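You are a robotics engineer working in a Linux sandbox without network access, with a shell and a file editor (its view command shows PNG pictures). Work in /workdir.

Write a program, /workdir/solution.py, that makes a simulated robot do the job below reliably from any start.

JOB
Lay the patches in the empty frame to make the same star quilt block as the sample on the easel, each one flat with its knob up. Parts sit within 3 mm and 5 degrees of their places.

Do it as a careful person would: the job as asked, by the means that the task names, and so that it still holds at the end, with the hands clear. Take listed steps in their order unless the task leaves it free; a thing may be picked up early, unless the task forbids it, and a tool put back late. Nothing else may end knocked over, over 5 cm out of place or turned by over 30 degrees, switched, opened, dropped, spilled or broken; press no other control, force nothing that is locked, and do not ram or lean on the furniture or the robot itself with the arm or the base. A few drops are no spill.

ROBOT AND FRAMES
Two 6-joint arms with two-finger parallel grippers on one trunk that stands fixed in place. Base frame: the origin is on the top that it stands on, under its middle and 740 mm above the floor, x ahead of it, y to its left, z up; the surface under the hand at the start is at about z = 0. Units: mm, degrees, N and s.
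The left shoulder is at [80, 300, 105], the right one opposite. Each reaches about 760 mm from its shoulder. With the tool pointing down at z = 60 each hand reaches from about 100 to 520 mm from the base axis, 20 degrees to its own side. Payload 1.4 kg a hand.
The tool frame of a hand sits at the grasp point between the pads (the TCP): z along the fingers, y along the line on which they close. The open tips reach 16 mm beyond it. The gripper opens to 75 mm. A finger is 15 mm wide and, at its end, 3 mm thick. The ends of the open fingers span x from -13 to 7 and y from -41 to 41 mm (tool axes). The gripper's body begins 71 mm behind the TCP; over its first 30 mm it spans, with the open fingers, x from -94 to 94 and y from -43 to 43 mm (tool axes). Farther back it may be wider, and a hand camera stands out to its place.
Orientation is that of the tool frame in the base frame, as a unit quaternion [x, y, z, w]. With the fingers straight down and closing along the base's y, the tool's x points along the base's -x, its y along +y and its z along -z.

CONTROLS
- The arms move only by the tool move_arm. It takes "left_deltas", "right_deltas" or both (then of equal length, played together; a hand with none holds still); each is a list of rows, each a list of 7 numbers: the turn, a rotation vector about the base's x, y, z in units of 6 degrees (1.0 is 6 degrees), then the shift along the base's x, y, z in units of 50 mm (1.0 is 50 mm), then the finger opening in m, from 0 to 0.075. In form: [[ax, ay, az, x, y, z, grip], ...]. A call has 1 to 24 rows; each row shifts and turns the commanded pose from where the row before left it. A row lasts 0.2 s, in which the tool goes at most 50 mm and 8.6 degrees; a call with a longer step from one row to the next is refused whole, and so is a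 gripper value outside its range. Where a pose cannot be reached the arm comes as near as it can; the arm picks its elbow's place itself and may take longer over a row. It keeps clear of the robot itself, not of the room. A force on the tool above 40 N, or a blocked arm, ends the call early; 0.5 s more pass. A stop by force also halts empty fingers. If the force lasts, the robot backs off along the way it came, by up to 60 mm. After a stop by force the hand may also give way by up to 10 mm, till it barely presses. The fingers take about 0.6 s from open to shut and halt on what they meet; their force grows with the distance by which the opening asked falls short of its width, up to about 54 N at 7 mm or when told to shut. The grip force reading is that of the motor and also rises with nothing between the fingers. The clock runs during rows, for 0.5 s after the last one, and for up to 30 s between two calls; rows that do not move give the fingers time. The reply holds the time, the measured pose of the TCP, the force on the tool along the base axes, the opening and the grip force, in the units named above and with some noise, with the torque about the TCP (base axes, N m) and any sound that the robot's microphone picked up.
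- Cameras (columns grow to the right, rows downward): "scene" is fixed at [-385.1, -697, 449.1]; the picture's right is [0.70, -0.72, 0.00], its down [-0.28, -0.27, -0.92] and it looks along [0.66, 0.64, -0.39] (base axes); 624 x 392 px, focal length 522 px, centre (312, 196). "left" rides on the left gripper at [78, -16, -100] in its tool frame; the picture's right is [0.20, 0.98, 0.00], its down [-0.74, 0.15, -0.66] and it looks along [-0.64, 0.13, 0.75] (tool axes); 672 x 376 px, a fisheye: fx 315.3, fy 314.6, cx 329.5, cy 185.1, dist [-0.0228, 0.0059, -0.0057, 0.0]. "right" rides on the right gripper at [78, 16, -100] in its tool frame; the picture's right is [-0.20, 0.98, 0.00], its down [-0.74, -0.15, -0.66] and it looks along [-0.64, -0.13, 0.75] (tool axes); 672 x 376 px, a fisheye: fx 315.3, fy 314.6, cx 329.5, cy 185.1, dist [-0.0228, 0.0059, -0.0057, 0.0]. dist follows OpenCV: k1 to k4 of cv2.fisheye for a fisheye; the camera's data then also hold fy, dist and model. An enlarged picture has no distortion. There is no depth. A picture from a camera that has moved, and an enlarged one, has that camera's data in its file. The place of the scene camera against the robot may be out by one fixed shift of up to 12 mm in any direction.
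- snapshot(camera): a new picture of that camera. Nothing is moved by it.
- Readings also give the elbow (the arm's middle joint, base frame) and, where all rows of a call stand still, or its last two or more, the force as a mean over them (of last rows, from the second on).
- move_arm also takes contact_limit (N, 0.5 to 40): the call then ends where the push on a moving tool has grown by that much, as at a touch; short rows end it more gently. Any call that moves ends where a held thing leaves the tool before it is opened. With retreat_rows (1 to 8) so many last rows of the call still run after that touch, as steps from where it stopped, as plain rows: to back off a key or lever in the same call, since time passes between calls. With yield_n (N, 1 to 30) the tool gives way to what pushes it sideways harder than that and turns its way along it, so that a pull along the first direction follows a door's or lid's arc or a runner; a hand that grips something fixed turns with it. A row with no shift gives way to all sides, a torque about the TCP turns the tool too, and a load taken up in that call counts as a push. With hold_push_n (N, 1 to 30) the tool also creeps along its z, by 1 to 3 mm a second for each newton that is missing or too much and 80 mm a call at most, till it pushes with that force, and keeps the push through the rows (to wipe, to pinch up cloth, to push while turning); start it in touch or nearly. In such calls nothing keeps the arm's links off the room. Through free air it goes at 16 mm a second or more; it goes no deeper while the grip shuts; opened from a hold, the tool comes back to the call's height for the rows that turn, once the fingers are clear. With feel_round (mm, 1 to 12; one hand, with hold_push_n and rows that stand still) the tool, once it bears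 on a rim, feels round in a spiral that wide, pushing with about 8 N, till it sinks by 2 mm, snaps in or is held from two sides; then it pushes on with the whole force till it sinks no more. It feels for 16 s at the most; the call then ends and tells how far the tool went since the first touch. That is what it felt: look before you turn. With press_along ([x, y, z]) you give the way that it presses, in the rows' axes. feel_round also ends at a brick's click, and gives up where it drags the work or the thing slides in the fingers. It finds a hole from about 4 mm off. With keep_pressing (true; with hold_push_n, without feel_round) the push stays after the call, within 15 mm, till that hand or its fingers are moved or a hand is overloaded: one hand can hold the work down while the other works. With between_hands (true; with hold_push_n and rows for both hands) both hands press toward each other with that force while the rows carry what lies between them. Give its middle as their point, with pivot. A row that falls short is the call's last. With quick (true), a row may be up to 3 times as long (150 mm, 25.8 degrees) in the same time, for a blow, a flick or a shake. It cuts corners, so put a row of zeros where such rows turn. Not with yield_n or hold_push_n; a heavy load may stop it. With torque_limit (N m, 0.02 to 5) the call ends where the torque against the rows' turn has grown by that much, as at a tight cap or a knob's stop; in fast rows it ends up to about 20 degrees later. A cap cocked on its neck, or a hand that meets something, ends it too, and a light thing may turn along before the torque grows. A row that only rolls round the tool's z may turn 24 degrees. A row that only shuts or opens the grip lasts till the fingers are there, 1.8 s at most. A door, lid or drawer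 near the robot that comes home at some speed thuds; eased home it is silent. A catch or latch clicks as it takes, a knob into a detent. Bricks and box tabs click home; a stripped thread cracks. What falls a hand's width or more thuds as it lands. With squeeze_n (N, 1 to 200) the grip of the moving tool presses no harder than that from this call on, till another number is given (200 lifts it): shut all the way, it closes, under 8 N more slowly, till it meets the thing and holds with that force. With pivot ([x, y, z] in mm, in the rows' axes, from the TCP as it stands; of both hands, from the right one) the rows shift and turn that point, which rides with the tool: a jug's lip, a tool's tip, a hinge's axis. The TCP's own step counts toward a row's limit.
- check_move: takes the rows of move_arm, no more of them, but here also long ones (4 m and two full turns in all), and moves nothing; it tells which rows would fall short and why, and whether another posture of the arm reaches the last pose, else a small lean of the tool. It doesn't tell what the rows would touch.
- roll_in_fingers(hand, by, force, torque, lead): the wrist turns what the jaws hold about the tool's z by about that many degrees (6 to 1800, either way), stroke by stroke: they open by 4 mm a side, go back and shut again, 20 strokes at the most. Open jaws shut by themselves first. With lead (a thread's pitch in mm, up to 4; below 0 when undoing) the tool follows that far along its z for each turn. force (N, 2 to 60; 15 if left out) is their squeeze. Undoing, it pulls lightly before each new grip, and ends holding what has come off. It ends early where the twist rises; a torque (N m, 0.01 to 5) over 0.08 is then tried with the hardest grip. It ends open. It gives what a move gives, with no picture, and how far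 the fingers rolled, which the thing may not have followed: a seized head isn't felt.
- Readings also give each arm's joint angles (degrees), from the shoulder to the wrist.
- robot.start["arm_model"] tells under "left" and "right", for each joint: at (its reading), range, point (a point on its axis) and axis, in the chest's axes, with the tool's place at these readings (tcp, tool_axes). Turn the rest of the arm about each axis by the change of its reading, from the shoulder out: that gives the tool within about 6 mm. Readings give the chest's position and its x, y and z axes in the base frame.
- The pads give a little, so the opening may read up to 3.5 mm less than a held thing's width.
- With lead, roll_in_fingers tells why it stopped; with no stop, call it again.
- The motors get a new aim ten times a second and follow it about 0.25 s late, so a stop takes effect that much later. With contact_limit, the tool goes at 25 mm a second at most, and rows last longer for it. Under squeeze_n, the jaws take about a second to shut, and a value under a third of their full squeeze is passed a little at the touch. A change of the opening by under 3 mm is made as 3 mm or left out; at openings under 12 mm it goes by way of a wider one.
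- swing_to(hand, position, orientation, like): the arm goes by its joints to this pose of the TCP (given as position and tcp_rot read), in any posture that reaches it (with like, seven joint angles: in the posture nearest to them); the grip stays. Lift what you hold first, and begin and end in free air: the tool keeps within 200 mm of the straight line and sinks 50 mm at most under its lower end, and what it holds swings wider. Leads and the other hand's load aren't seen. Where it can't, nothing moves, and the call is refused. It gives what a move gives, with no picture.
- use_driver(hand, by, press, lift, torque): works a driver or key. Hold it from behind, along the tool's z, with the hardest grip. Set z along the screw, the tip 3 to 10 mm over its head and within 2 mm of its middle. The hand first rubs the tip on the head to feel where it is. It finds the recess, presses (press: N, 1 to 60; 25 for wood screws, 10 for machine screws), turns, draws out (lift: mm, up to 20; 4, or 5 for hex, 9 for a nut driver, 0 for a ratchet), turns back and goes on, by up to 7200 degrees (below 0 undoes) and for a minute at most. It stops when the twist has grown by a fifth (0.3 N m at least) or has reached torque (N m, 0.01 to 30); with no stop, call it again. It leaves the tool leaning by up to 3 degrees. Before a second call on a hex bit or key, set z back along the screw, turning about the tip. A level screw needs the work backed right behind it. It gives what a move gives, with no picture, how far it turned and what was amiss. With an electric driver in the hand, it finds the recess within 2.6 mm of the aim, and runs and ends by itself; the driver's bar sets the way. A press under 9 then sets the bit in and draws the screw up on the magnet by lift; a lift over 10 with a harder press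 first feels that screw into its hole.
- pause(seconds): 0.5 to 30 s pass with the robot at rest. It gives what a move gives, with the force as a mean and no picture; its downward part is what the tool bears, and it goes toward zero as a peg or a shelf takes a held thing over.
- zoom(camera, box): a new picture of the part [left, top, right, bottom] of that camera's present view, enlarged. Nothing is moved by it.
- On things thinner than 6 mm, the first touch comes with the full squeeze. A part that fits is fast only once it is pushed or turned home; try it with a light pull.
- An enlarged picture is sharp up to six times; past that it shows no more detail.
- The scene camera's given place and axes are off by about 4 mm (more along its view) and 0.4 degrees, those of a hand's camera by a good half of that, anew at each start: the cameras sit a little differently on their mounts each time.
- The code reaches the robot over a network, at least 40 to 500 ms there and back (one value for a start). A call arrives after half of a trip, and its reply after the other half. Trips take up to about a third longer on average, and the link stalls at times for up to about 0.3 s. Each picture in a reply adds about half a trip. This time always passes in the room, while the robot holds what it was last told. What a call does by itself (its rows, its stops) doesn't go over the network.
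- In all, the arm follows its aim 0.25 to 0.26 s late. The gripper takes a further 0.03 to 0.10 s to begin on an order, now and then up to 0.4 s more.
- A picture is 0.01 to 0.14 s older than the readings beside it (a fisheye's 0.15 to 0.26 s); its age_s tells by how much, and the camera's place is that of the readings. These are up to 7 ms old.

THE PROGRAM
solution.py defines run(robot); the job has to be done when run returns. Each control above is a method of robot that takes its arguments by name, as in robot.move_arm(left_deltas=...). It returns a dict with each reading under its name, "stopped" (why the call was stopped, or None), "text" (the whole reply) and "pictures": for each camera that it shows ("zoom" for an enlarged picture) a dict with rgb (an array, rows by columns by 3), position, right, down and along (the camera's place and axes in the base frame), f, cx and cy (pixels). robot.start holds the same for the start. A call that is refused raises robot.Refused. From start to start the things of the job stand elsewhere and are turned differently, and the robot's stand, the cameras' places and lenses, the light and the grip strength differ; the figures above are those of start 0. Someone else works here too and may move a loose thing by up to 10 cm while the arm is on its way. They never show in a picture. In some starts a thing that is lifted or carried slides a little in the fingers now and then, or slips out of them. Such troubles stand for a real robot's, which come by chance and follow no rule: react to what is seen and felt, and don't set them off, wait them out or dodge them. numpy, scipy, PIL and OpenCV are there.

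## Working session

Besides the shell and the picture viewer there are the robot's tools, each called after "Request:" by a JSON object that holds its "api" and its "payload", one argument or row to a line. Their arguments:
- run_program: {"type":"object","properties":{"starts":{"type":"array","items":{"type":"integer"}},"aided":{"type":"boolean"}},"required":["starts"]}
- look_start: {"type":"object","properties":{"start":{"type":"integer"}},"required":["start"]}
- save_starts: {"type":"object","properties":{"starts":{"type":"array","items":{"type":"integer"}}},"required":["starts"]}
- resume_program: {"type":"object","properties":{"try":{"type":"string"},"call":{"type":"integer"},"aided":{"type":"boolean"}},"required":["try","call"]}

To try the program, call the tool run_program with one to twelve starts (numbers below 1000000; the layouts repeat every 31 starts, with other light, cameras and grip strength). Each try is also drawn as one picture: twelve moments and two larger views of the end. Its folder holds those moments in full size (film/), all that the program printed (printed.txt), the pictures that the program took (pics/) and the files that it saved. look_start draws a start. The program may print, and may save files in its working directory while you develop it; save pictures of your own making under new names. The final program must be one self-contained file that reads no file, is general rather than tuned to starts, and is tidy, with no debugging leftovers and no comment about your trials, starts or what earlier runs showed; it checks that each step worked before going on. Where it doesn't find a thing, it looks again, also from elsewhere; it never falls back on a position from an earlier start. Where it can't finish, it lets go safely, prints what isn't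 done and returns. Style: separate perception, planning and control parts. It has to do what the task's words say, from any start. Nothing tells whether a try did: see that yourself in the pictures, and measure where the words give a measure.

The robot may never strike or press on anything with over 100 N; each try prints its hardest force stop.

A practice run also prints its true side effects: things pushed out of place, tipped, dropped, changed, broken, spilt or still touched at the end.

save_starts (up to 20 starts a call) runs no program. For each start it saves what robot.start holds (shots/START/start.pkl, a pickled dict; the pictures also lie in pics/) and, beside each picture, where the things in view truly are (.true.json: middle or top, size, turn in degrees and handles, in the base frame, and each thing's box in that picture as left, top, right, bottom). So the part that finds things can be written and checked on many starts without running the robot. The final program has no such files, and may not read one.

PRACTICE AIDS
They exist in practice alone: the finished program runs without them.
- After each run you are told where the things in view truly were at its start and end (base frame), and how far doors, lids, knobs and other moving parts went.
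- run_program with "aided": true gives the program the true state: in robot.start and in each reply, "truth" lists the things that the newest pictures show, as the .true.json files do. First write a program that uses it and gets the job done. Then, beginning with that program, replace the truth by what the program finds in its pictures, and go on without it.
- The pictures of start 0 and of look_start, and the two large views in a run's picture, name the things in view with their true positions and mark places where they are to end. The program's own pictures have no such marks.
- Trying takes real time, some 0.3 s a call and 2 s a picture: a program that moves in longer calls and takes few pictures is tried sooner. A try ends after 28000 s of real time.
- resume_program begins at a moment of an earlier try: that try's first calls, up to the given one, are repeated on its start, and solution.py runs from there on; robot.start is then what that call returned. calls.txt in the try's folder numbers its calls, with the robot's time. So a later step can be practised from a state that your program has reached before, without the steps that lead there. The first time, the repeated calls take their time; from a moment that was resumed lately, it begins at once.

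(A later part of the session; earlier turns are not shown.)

View /workdir/dev/t.jpg

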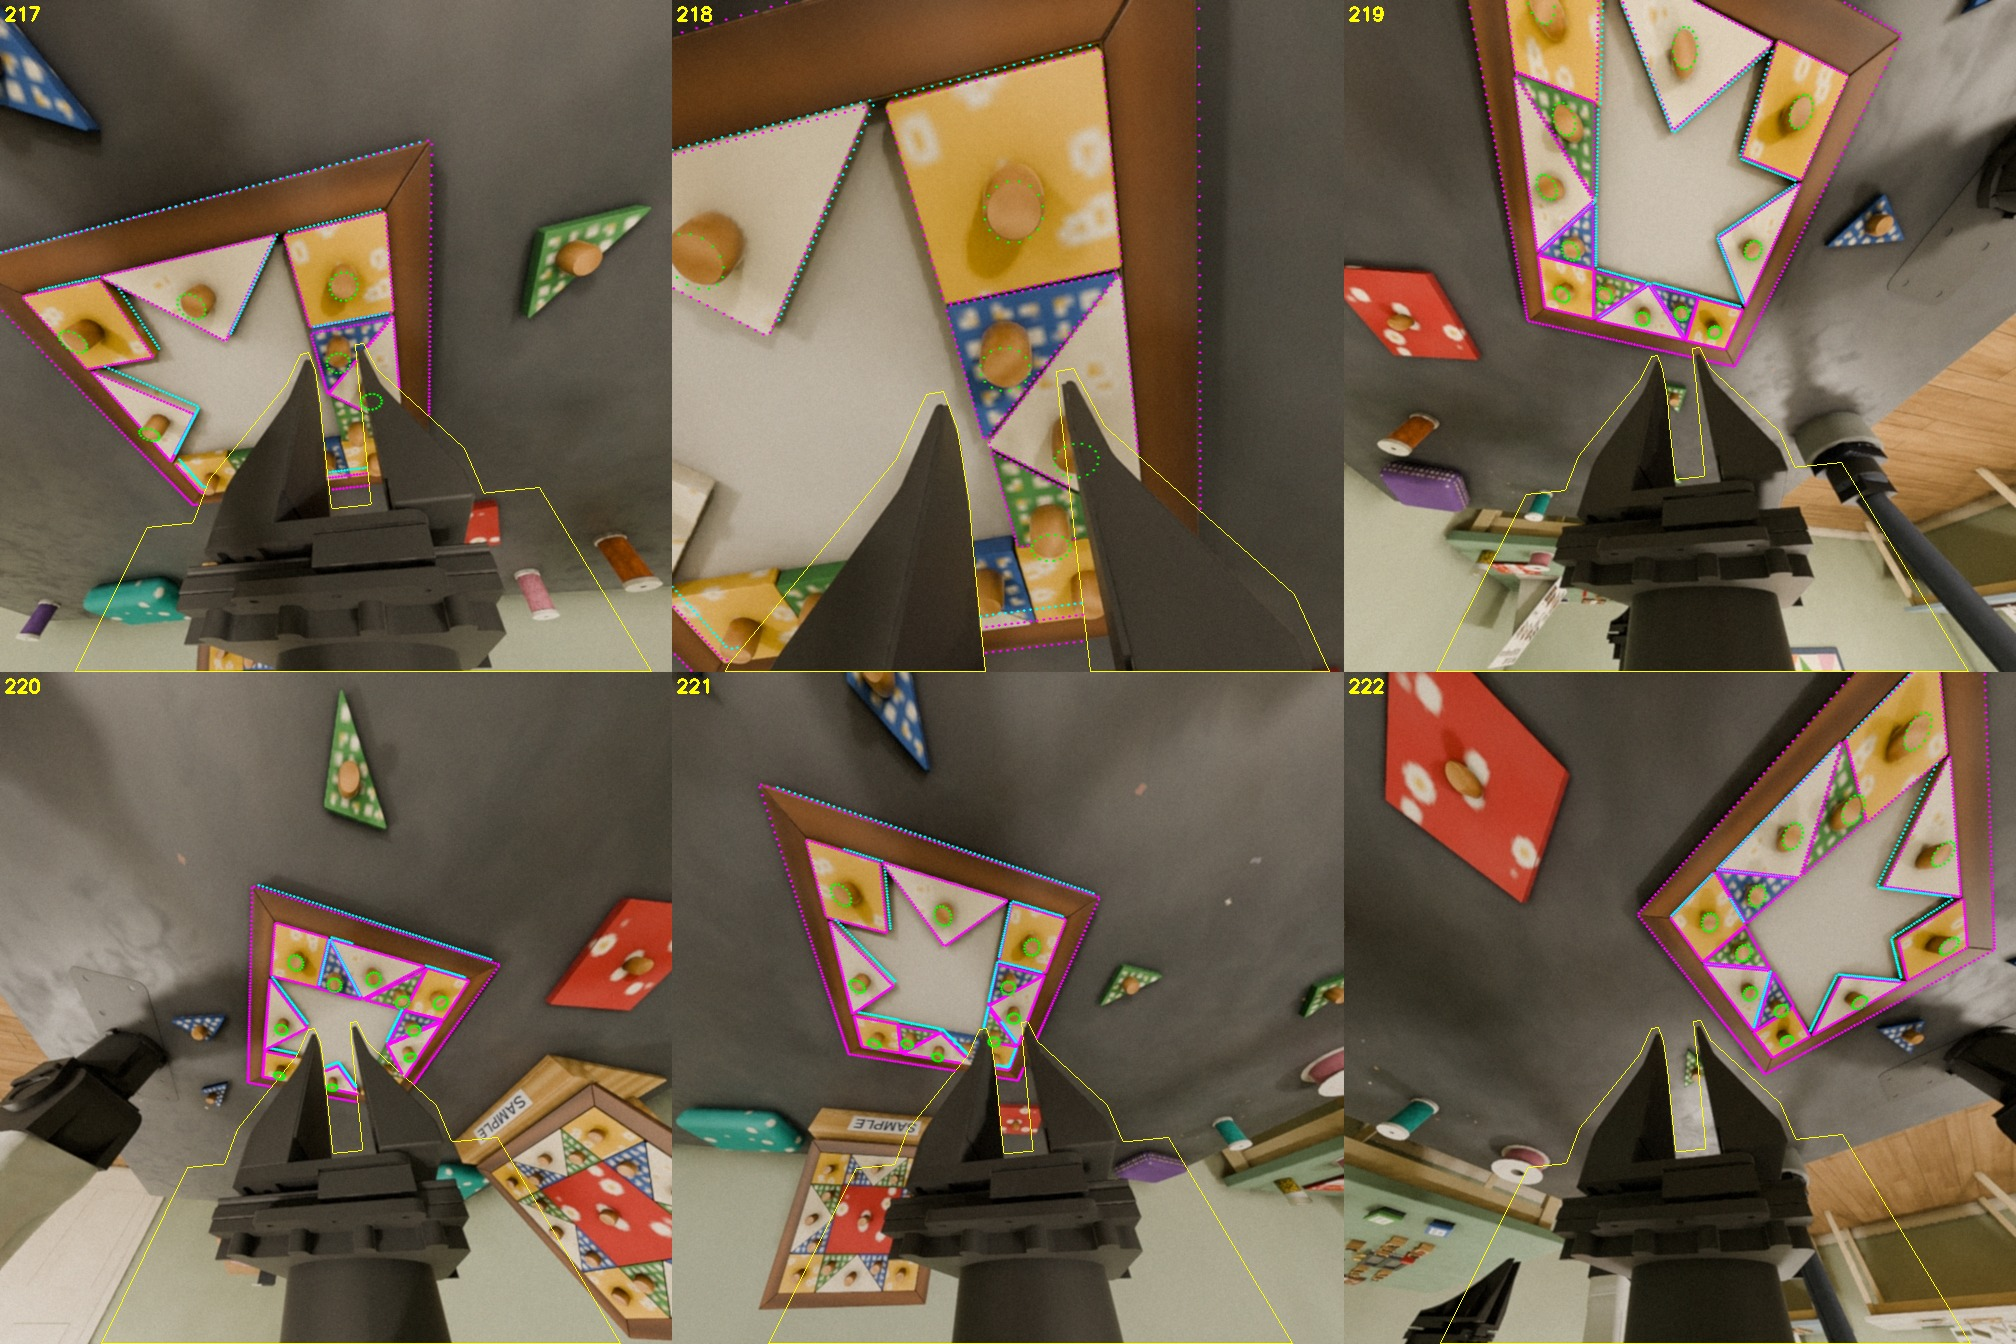

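```bash
cd /workdir && wc -l src/*.py dev/*.py && cat src/a_base.py src/b_things.py
```

```text
   222 src/a_base.py
   123 src/b_things.py
   300 src/c_see.py
   301 src/d_find.py
   211 src/e_plan.py
   131 src/f_control.py
   341 src/g_job.py
    17 dev/an1.py
    17 dev/an2.py
     9 dev/an3.py
     8 dev/build.py
    37 dev/exp_lib.py
    23 dev/fing.py
    14 dev/fing2.py
    66 dev/fit0.py
     6 dev/hue.py
    32 dev/kin.py
    14 dev/lay.py
    72 dev/lib.py
    11 dev/mont.py
    20 dev/reach.py
    42 dev/rec.py
    12 dev/sheet.py
    38 dev/sum.py
    22 dev/survey_only.py
     6 dev/t1.py
     8 dev/t10.py
    26 dev/t11.py
    32 dev/t12.py
     9 dev/t13.py
    26 dev/t14.py
    15 dev/t15.py
    21 dev/t16.py
    26 dev/t17.py
     7 dev/t2.py
    12 dev/t3.py
    11 dev/t4.py
    13 dev/t5.py
     6 dev/t5b.py
    26 dev/t6.py
    10 dev/t7.py
    10 dev/t8.py
     6 dev/t9.py
    20 dev/view.py
    28 dev/x_app.py
    42 dev/x_fine.py
    36 dev/x_reach.py
  2485 total
"""Lay the quilt patches in the empty frame so that they match the sample on the easel.

The hand cameras survey the table, which also calibrates both arms. Each patch is then taken by
its knob, measured in the hand, lined up with its place by sight and lowered. The outer ring goes
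in first, against the frame's walls, which leaves the widest gap for the centre.

Parts: geometry, perception, planning, control, the job. Lengths are in mm; poses are 4 x 4.
"""
import itertools
from dataclasses import dataclass, field

import cv2
import numpy as np
from scipy.optimize import least_squares, linear_sum_assignment, minimize
from scipy.spatial.transform import Rotation

# ======================================================================================
# Geometry
# ======================================================================================

DEG = np.pi / 180
HANDS = ("left", "right")
TOOL_DOWN = np.diag([-1.0, 1.0, -1.0])


def rot(vector):
    return cv2.Rodrigues(np.asarray(vector, float))[0]


def rot_vector(matrix):
    return Rotation.from_matrix(matrix).as_rotvec()


def pose_of(turn=None, place=(0, 0, 0)):
    pose = np.eye(4)
    if turn is not None:
        pose[:3, :3] = turn
    pose[:3, 3] = place
    return pose


def flat_pose(x, y, yaw, z=0.0):
    return pose_of(rot([0, 0, yaw]), (x, y, z))


def inverse(pose):
    return pose_of(pose[:3, :3].T, -pose[:3, :3].T @ pose[:3, 3])


def apply(pose, points):
    return np.asarray(points, float) @ pose[:3, :3].T + pose[:3, 3]


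def shifted(pose, by):
    return pose_of(pose[:3, :3], pose[:3, 3] + by)


def raised(pose, by):
    return shifted(pose, (0, 0, by))


def nudged(pose, step):
    """The pose shifted by step[:3] and turned about its own origin by step[3:] (outer axes)."""
    return pose_of(rot(step[3:]) @ pose[:3, :3], pose[:3, 3] + step[:3])


def difference(pose, other):
    """The step that nudges other onto pose."""
    return np.r_[pose[:3, 3] - other[:3, 3], rot_vector(pose[:3, :3] @ other[:3, :3].T)]


def wrap(angle, period=2 * np.pi):
    return (angle + period / 2) % period - period / 2


def yaw_of(pose):
    return np.arctan2(pose[1, 0] - pose[0, 1], pose[0, 0] + pose[1, 1])


def tilt_of(pose):
    return np.arccos(np.clip(pose[2, 2], -1, 1))


def levelled(pose, z):
    return flat_pose(pose[0, 3], pose[1, 3], yaw_of(pose), z)


def distance(pose, other):
    return float(np.hypot(*(pose[:2, 3] - other[:2, 3])))


def tool_turn(yaw, lean=0.0):
    """Fingers down, camera looking along yaw, fingertips swung that way by lean."""
    return rot([0, 0, yaw]) @ rot([0, -lean, 0]) @ TOOL_DOWN


class Kinematics:
    """One arm's joints, and how the true hand differs from what its motors read."""

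    JOINTS = [0, 1, 3, 4, 5, 6]
    SQUARE = np.array([0, 0, 90, 0, 90, 0]) * DEG
    # Expected size of the errors: joint zeros, sag of the pitch joints, camera shift and turn.
    ERROR_SIZES = np.r_[np.array([1, 1.5, 1.5, 2.5, 2.5, 2.5]) * DEG, [0.4 * DEG] * 4,
                        [2.0] * 3, [0.3 * DEG] * 3]

    def __init__(self, start, hand):
        model, chest = start["arm_model"][hand], np.array(start["chest position"])
        self.known = np.array(model["at"])[self.JOINTS] * DEG
        self.limits = np.array(model["range"])[self.JOINTS] * DEG
        self.points = np.array(model["point"])[self.JOINTS] + chest
        axes = np.array(model["axis"])[self.JOINTS]
        self.axes = axes / np.linalg.norm(axes, axis=1)[:, None]
        turn = Rotation.from_matrix(np.array(model["tool_axes"]).T).as_matrix()
        self.tool = pose_of(turn, np.array(model["tcp"]) + chest)
        self.errors = np.zeros(len(self.ERROR_SIZES))

        tool, points, axes = self.chain(self.SQUARE)
        self.base = points[0, :2]
        self.signs = np.sign(axes[range(6), [2, 1, 1, 1, 2, 0]])
        wrist = np.r_[points[4, 0], points[5, 1:]]
        self.square_turn = tool[:3, :3]
        self.wrist_in_tool = apply(inverse(tool), wrist)
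        self.shoulder = np.array([points[1, 0] - self.base[0], points[1, 2]])
        self.upper_arm = points[2, 2] - points[1, 2]
        self.forearm = (points[3] - points[2])[::2]
        self.wrist_link = wrist[0] - points[3, 0]

    def chain(self, joints):
        """The tool's pose, and a point on each joint's axis with that axis."""
        link, points, axes = np.eye(4), [], []
        for point, axis, angle in zip(self.points, self.axes, joints - self.known):
            points.append(apply(link, point))
            axes.append(link[:3, :3] @ axis)
            turn = rot(axis * angle)
            link = link @ pose_of(turn, point - turn @ point)
        return link @ self.tool, np.array(points), np.array(axes)

    def solve(self, tool):
        """The joint angles for poses, elbow up; beyond reach the elbow comes out straight."""
        x, y, z = np.moveaxis(tool[..., :3, :3] @ self.wrist_in_tool + tool[..., :3, 3], -1, 0)
        x, y = x - self.base[0], y - self.base[1]
        azimuth = np.arctan2(y, x)
        m = np.moveaxis(tool[..., :3, :3] @ self.square_turn.T, (-2, -1), (0, 1))
        radial = np.cos(azimuth) * m[0] + np.sin(azimuth) * m[1]
        across = np.cos(azimuth) * m[1] - np.sin(azimuth) * m[0]
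        pitch, swing = np.arctan2(-m[2, 0], radial[0]), np.arcsin(np.clip(across[0], -1, 1))
        roll = np.arctan2(-across[2], across[1])
        ahead = np.hypot(x, y) - self.wrist_link * np.cos(pitch) - self.shoulder[0]
        up = z + self.wrist_link * np.sin(pitch) - self.shoulder[1]
        first, second = self.upper_arm, np.hypot(*self.forearm)
        cosine = (ahead ** 2 + up ** 2 - first ** 2 - second ** 2) / (2 * first * second)
        bend = np.arccos(np.clip(cosine, -1, 1))
        shoulder = np.arctan2(ahead, up) - np.arctan2(second * np.sin(bend),
                                                      first + second * np.cos(bend))
        elbow = bend - np.arctan2(*self.forearm)
        angles = np.stack([azimuth, shoulder, elbow, pitch - shoulder - elbow, swing, roll], -1)
        return self.SQUARE + self.signs * angles

    def room(self, joints):
        """How far the tightest joint is from its end, or the elbow from straight."""
        straight = joints[..., 2] - self.SQUARE[2] + np.arctan2(*self.forearm) - 15 * DEG
        ends = np.minimum(joints - self.limits[:, 0], self.limits[:, 1] - joints)
        return np.minimum(ends.min(-1), straight)

    def offsets(self, joints, errors=None):
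        """True minus read joint angles: fixed zeros, and sag that grows with each load's lever."""
        errors = self.errors if errors is None else errors
        upper = joints[1]
        fore = upper + joints[2] - np.pi / 2
        hand = np.cos(fore + joints[3])
        sag = errors[6:10]
        return errors[:6] + [0, sag[0] * np.sin(upper) + sag[1] * np.cos(fore),
                             sag[2] * np.cos(fore), sag[3] * hand, 0, 0]

    def correction(self, joints, errors=None):
        """What takes a pose as read at these joint angles to the true one."""
        true = self.chain(joints + self.offsets(joints, errors))[0]
        return true @ inverse(self.chain(joints)[0])

    def camera_pose(self, joints, read, errors=None):
        errors = self.errors if errors is None else errors
        return self.correction(joints, errors) @ read @ pose_of(rot(errors[13:]), errors[10:13])

    def joints_for(self, tool):
        """The joint readings at which the hand truly has this pose."""
        joints = self.solve(tool)
        return joints - self.offsets(joints)

    def reading_for(self, tool):
        return inverse(self.correction(self.joints_for(tool))) @ tool

    def polar(self, azimuth, radius, z, roll=0.0, lean=0.0):
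        """A tool pose about the arm's own axis; angles in degrees, positive toward the other arm."""
        inward = -np.sign(self.base[1]) * DEG
        x, y = self.base + radius * np.array([np.cos(azimuth * inward), np.sin(azimuth * inward)])
        return pose_of(tool_turn((azimuth + roll) * inward, lean * DEG), (x, y, z))

    def to_polar(self, tool):
        """Azimuth, radius, height, roll about the vertical and the lean that is left."""
        out = tool[:2, 3] - self.base
        azimuth = np.arctan2(out[1], out[0])
        turn = rot([0, 0, -azimuth]) @ tool[:3, :3] @ TOOL_DOWN
        roll = yaw_of(turn)
        lean = rot_vector(turn @ rot([0, 0, -roll]))
        return np.r_[azimuth, np.hypot(*out), tool[2, 3], roll, lean[:2]]

    def from_polar(self, values):
        azimuth, radius, z, roll = values[:4]
        turn = rot([0, 0, azimuth]) @ rot(np.r_[values[4:], 0]) @ rot([0, 0, roll]) @ TOOL_DOWN
        x, y = self.base + radius * np.array([np.cos(azimuth), np.sin(azimuth)])
        return pose_of(turn, (x, y, z))



    def eased(self, reading):
        """The pose with the least extra tilt, outward or inward, that brings it within reach."""
        out = reading[:2, 3] - self.base
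        axis = np.r_[0, 0, 0, out[1], -out[0], 0] / np.hypot(*out)
        for tilt in sorted(np.arange(-20, 40, 0.5) * DEG, key=abs):
            if self.room(self.solve(nudged(reading, tilt * axis))) > 1.5 * DEG:
                return nudged(reading, tilt * axis)
        return reading

# ======================================================================================
# The things
# ======================================================================================

CELL = 45.0
THICKNESS = 8.0
KNOB_RADIUS, KNOB_TOP = 6.0, 22.0
FLOOR, RAIL_TOP = 8.0, 14.0
INNER, OUTER = 90.5, 108.5


def square(half):
    return half * np.array([[-1.0, -1.0], [1.0, -1.0], [1.0, 1.0], [-1.0, 1.0]])


def circle(radius, count=12):
    angles = np.arange(count) * 2 * np.pi / count
    return radius * np.c_[np.cos(angles), np.sin(angles)]


def at_height(points, z):
    return np.c_[points, np.full(len(points), z)]


def sides(outline):
    """Start, end and outward normal of each side of an anticlockwise outline."""
    ends = np.roll(outline, -1, axis=0)
    along = ends - outline
    return outline, ends, along[:, ::-1] * [1, -1] / np.linalg.norm(along, axis=1)[:, None]


def outside_by(outline, points):
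    """How far points lie beyond the sides of a convex outline (below zero: inside)."""
    starts, _, normals = sides(outline)
    return (points[:, :2] @ normals.T - (starts * normals).sum(1)).max(1)


def prism(outline, bottom, top):
    """An upright convex solid as half-spaces (normal, offset)."""
    starts, _, normals = sides(outline)
    walls = np.c_[normals, np.zeros(len(normals)), (starts * normals).sum(1)]
    return np.vstack([walls, [0, 0, 1, top], [0, 0, -1, -bottom]])


def grid(half, step):
    line = np.arange(-half, half + step / 2, step)
    return np.stack(np.meshgrid(line, line), -1).reshape(-1, 2)


class PatchShape:
    """A flat piece; its origin is on its underside, under the knob."""

    def __init__(self, outline, symmetry):
        self.outline = np.array(outline, float)
        self.period = 2 * np.pi / symmetry
        self.radius = np.linalg.norm(self.outline, axis=1).max()
        self.top, self.rounding = THICKNESS, 0.5
        self.walls = [(*side, 0.0) for side in zip(*sides(self.outline))]
        self.solids = [prism(self.outline, 0.3, THICKNESS - 0.3),
                       prism(circle(KNOB_RADIUS + 1.0), THICKNESS, KNOB_TOP + 1.0)]
        self.corners = np.vstack([at_height(self.outline, 0), at_height(self.outline, THICKNESS)])
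        self.knob = np.vstack([at_height(circle(KNOB_RADIUS), z) for z in (THICKNESS, KNOB_TOP)])
        points = grid(self.radius, self.radius / 14)
        self.face = at_height(points[outside_by(self.outline, points) < -2.5], THICKNESS)


class FrameShape:
    """Four rails round a floor; its origin is on the table, under its middle."""

    def __init__(self):
        self.period = np.pi / 2
        self.radius = OUTER * np.sqrt(2)
        self.top, self.rounding = RAIL_TOP, 0.6
        self.outline = square(OUTER)
        self.walls = [(*side, 0.0) for side in zip(*sides(square(OUTER)))]
        self.walls += [(*side, FLOOR) for side in zip(*sides(square(INNER)[::-1]))]
        rail = np.array([[INNER, -OUTER], [OUTER, -OUTER], [OUTER, OUTER], [INNER, OUTER]])
        turns = [rot([0, 0, k * np.pi / 2])[:2, :2] for k in range(4)]
        self.solids = [prism(rail @ turn.T, 0.3, RAIL_TOP - 0.3) for turn in turns]
        along = np.linspace(-OUTER + 8, OUTER - 8, 45)
        across = (INNER + OUTER) / 2 + np.resize([-5, 0, 5], len(along))
        self.face = at_height(np.vstack([np.c_[across, along] @ turn.T for turn in turns]), RAIL_TOP)


POINT = PatchShape([[-12.68, -12.68], [30.61, -12.68], [-12.68, 30.61]], 1)
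SHAPES = {"centre": PatchShape(square(44.5), 4),
          "corner": PatchShape(square(22.0), 4),
          "large": PatchShape([[-43.79, -18.14], [43.79, -18.14], [0.0, 25.65]], 1),
          "blue": POINT, "green": POINT, "frame": FrameShape()}
COUNTS = {"centre": 1, "corner": 4, "large": 4, "blue": 4, "green": 4}


def star_places():
    """The kind and the pose in the frame of each patch of the block; None for a star's point."""
    middle = 1.5 * CELL
    places = [("centre", flat_pose(0, 0, 0, FLOOR))]
    for side in range(4):
        turn = flat_pose(0, 0, side * np.pi / 2, FLOOR)
        inset = 13.18
        places += [("corner", turn @ flat_pose(middle, middle, 0)),
                   ("large", turn @ flat_pose(2 * CELL - 18.64, 0, np.pi / 2)),
                   (None, turn @ flat_pose(CELL + inset, inset - CELL, 0)),
                   (None, turn @ flat_pose(CELL + inset, CELL - inset, -np.pi / 2))]
    return places


# The hand in tool axes: a finger's tip and root (y counted from its pad), and the gripper's body.
FINGER = (np.array([[8, 0, 16], [8, 4, 16], [-3, -0.5, 16], [-3, 4, 16], [-17, -0.5, 5],
                    [8, 9, -12], [8, 0, -12], [-26, -0.5, -12]]),
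          np.array([[8, 6, -2], [8, 0, -2], [-20, -0.5, -2], [8, 28, -50], [8, 28, -72],
                    [8, 0, -72], [-46, -0.5, -40], [-30, 24, -60]]))
HAND_BODY = np.array([[x, y, z] for x, z in ((-30, -66), (12, -66), (12, -125)) for y in (-50, 50)])


@dataclass(eq=False)
class Thing:
    kind: str
    pose: np.ndarray

    @property
    def shape(self):
        return SHAPES[self.kind]
```

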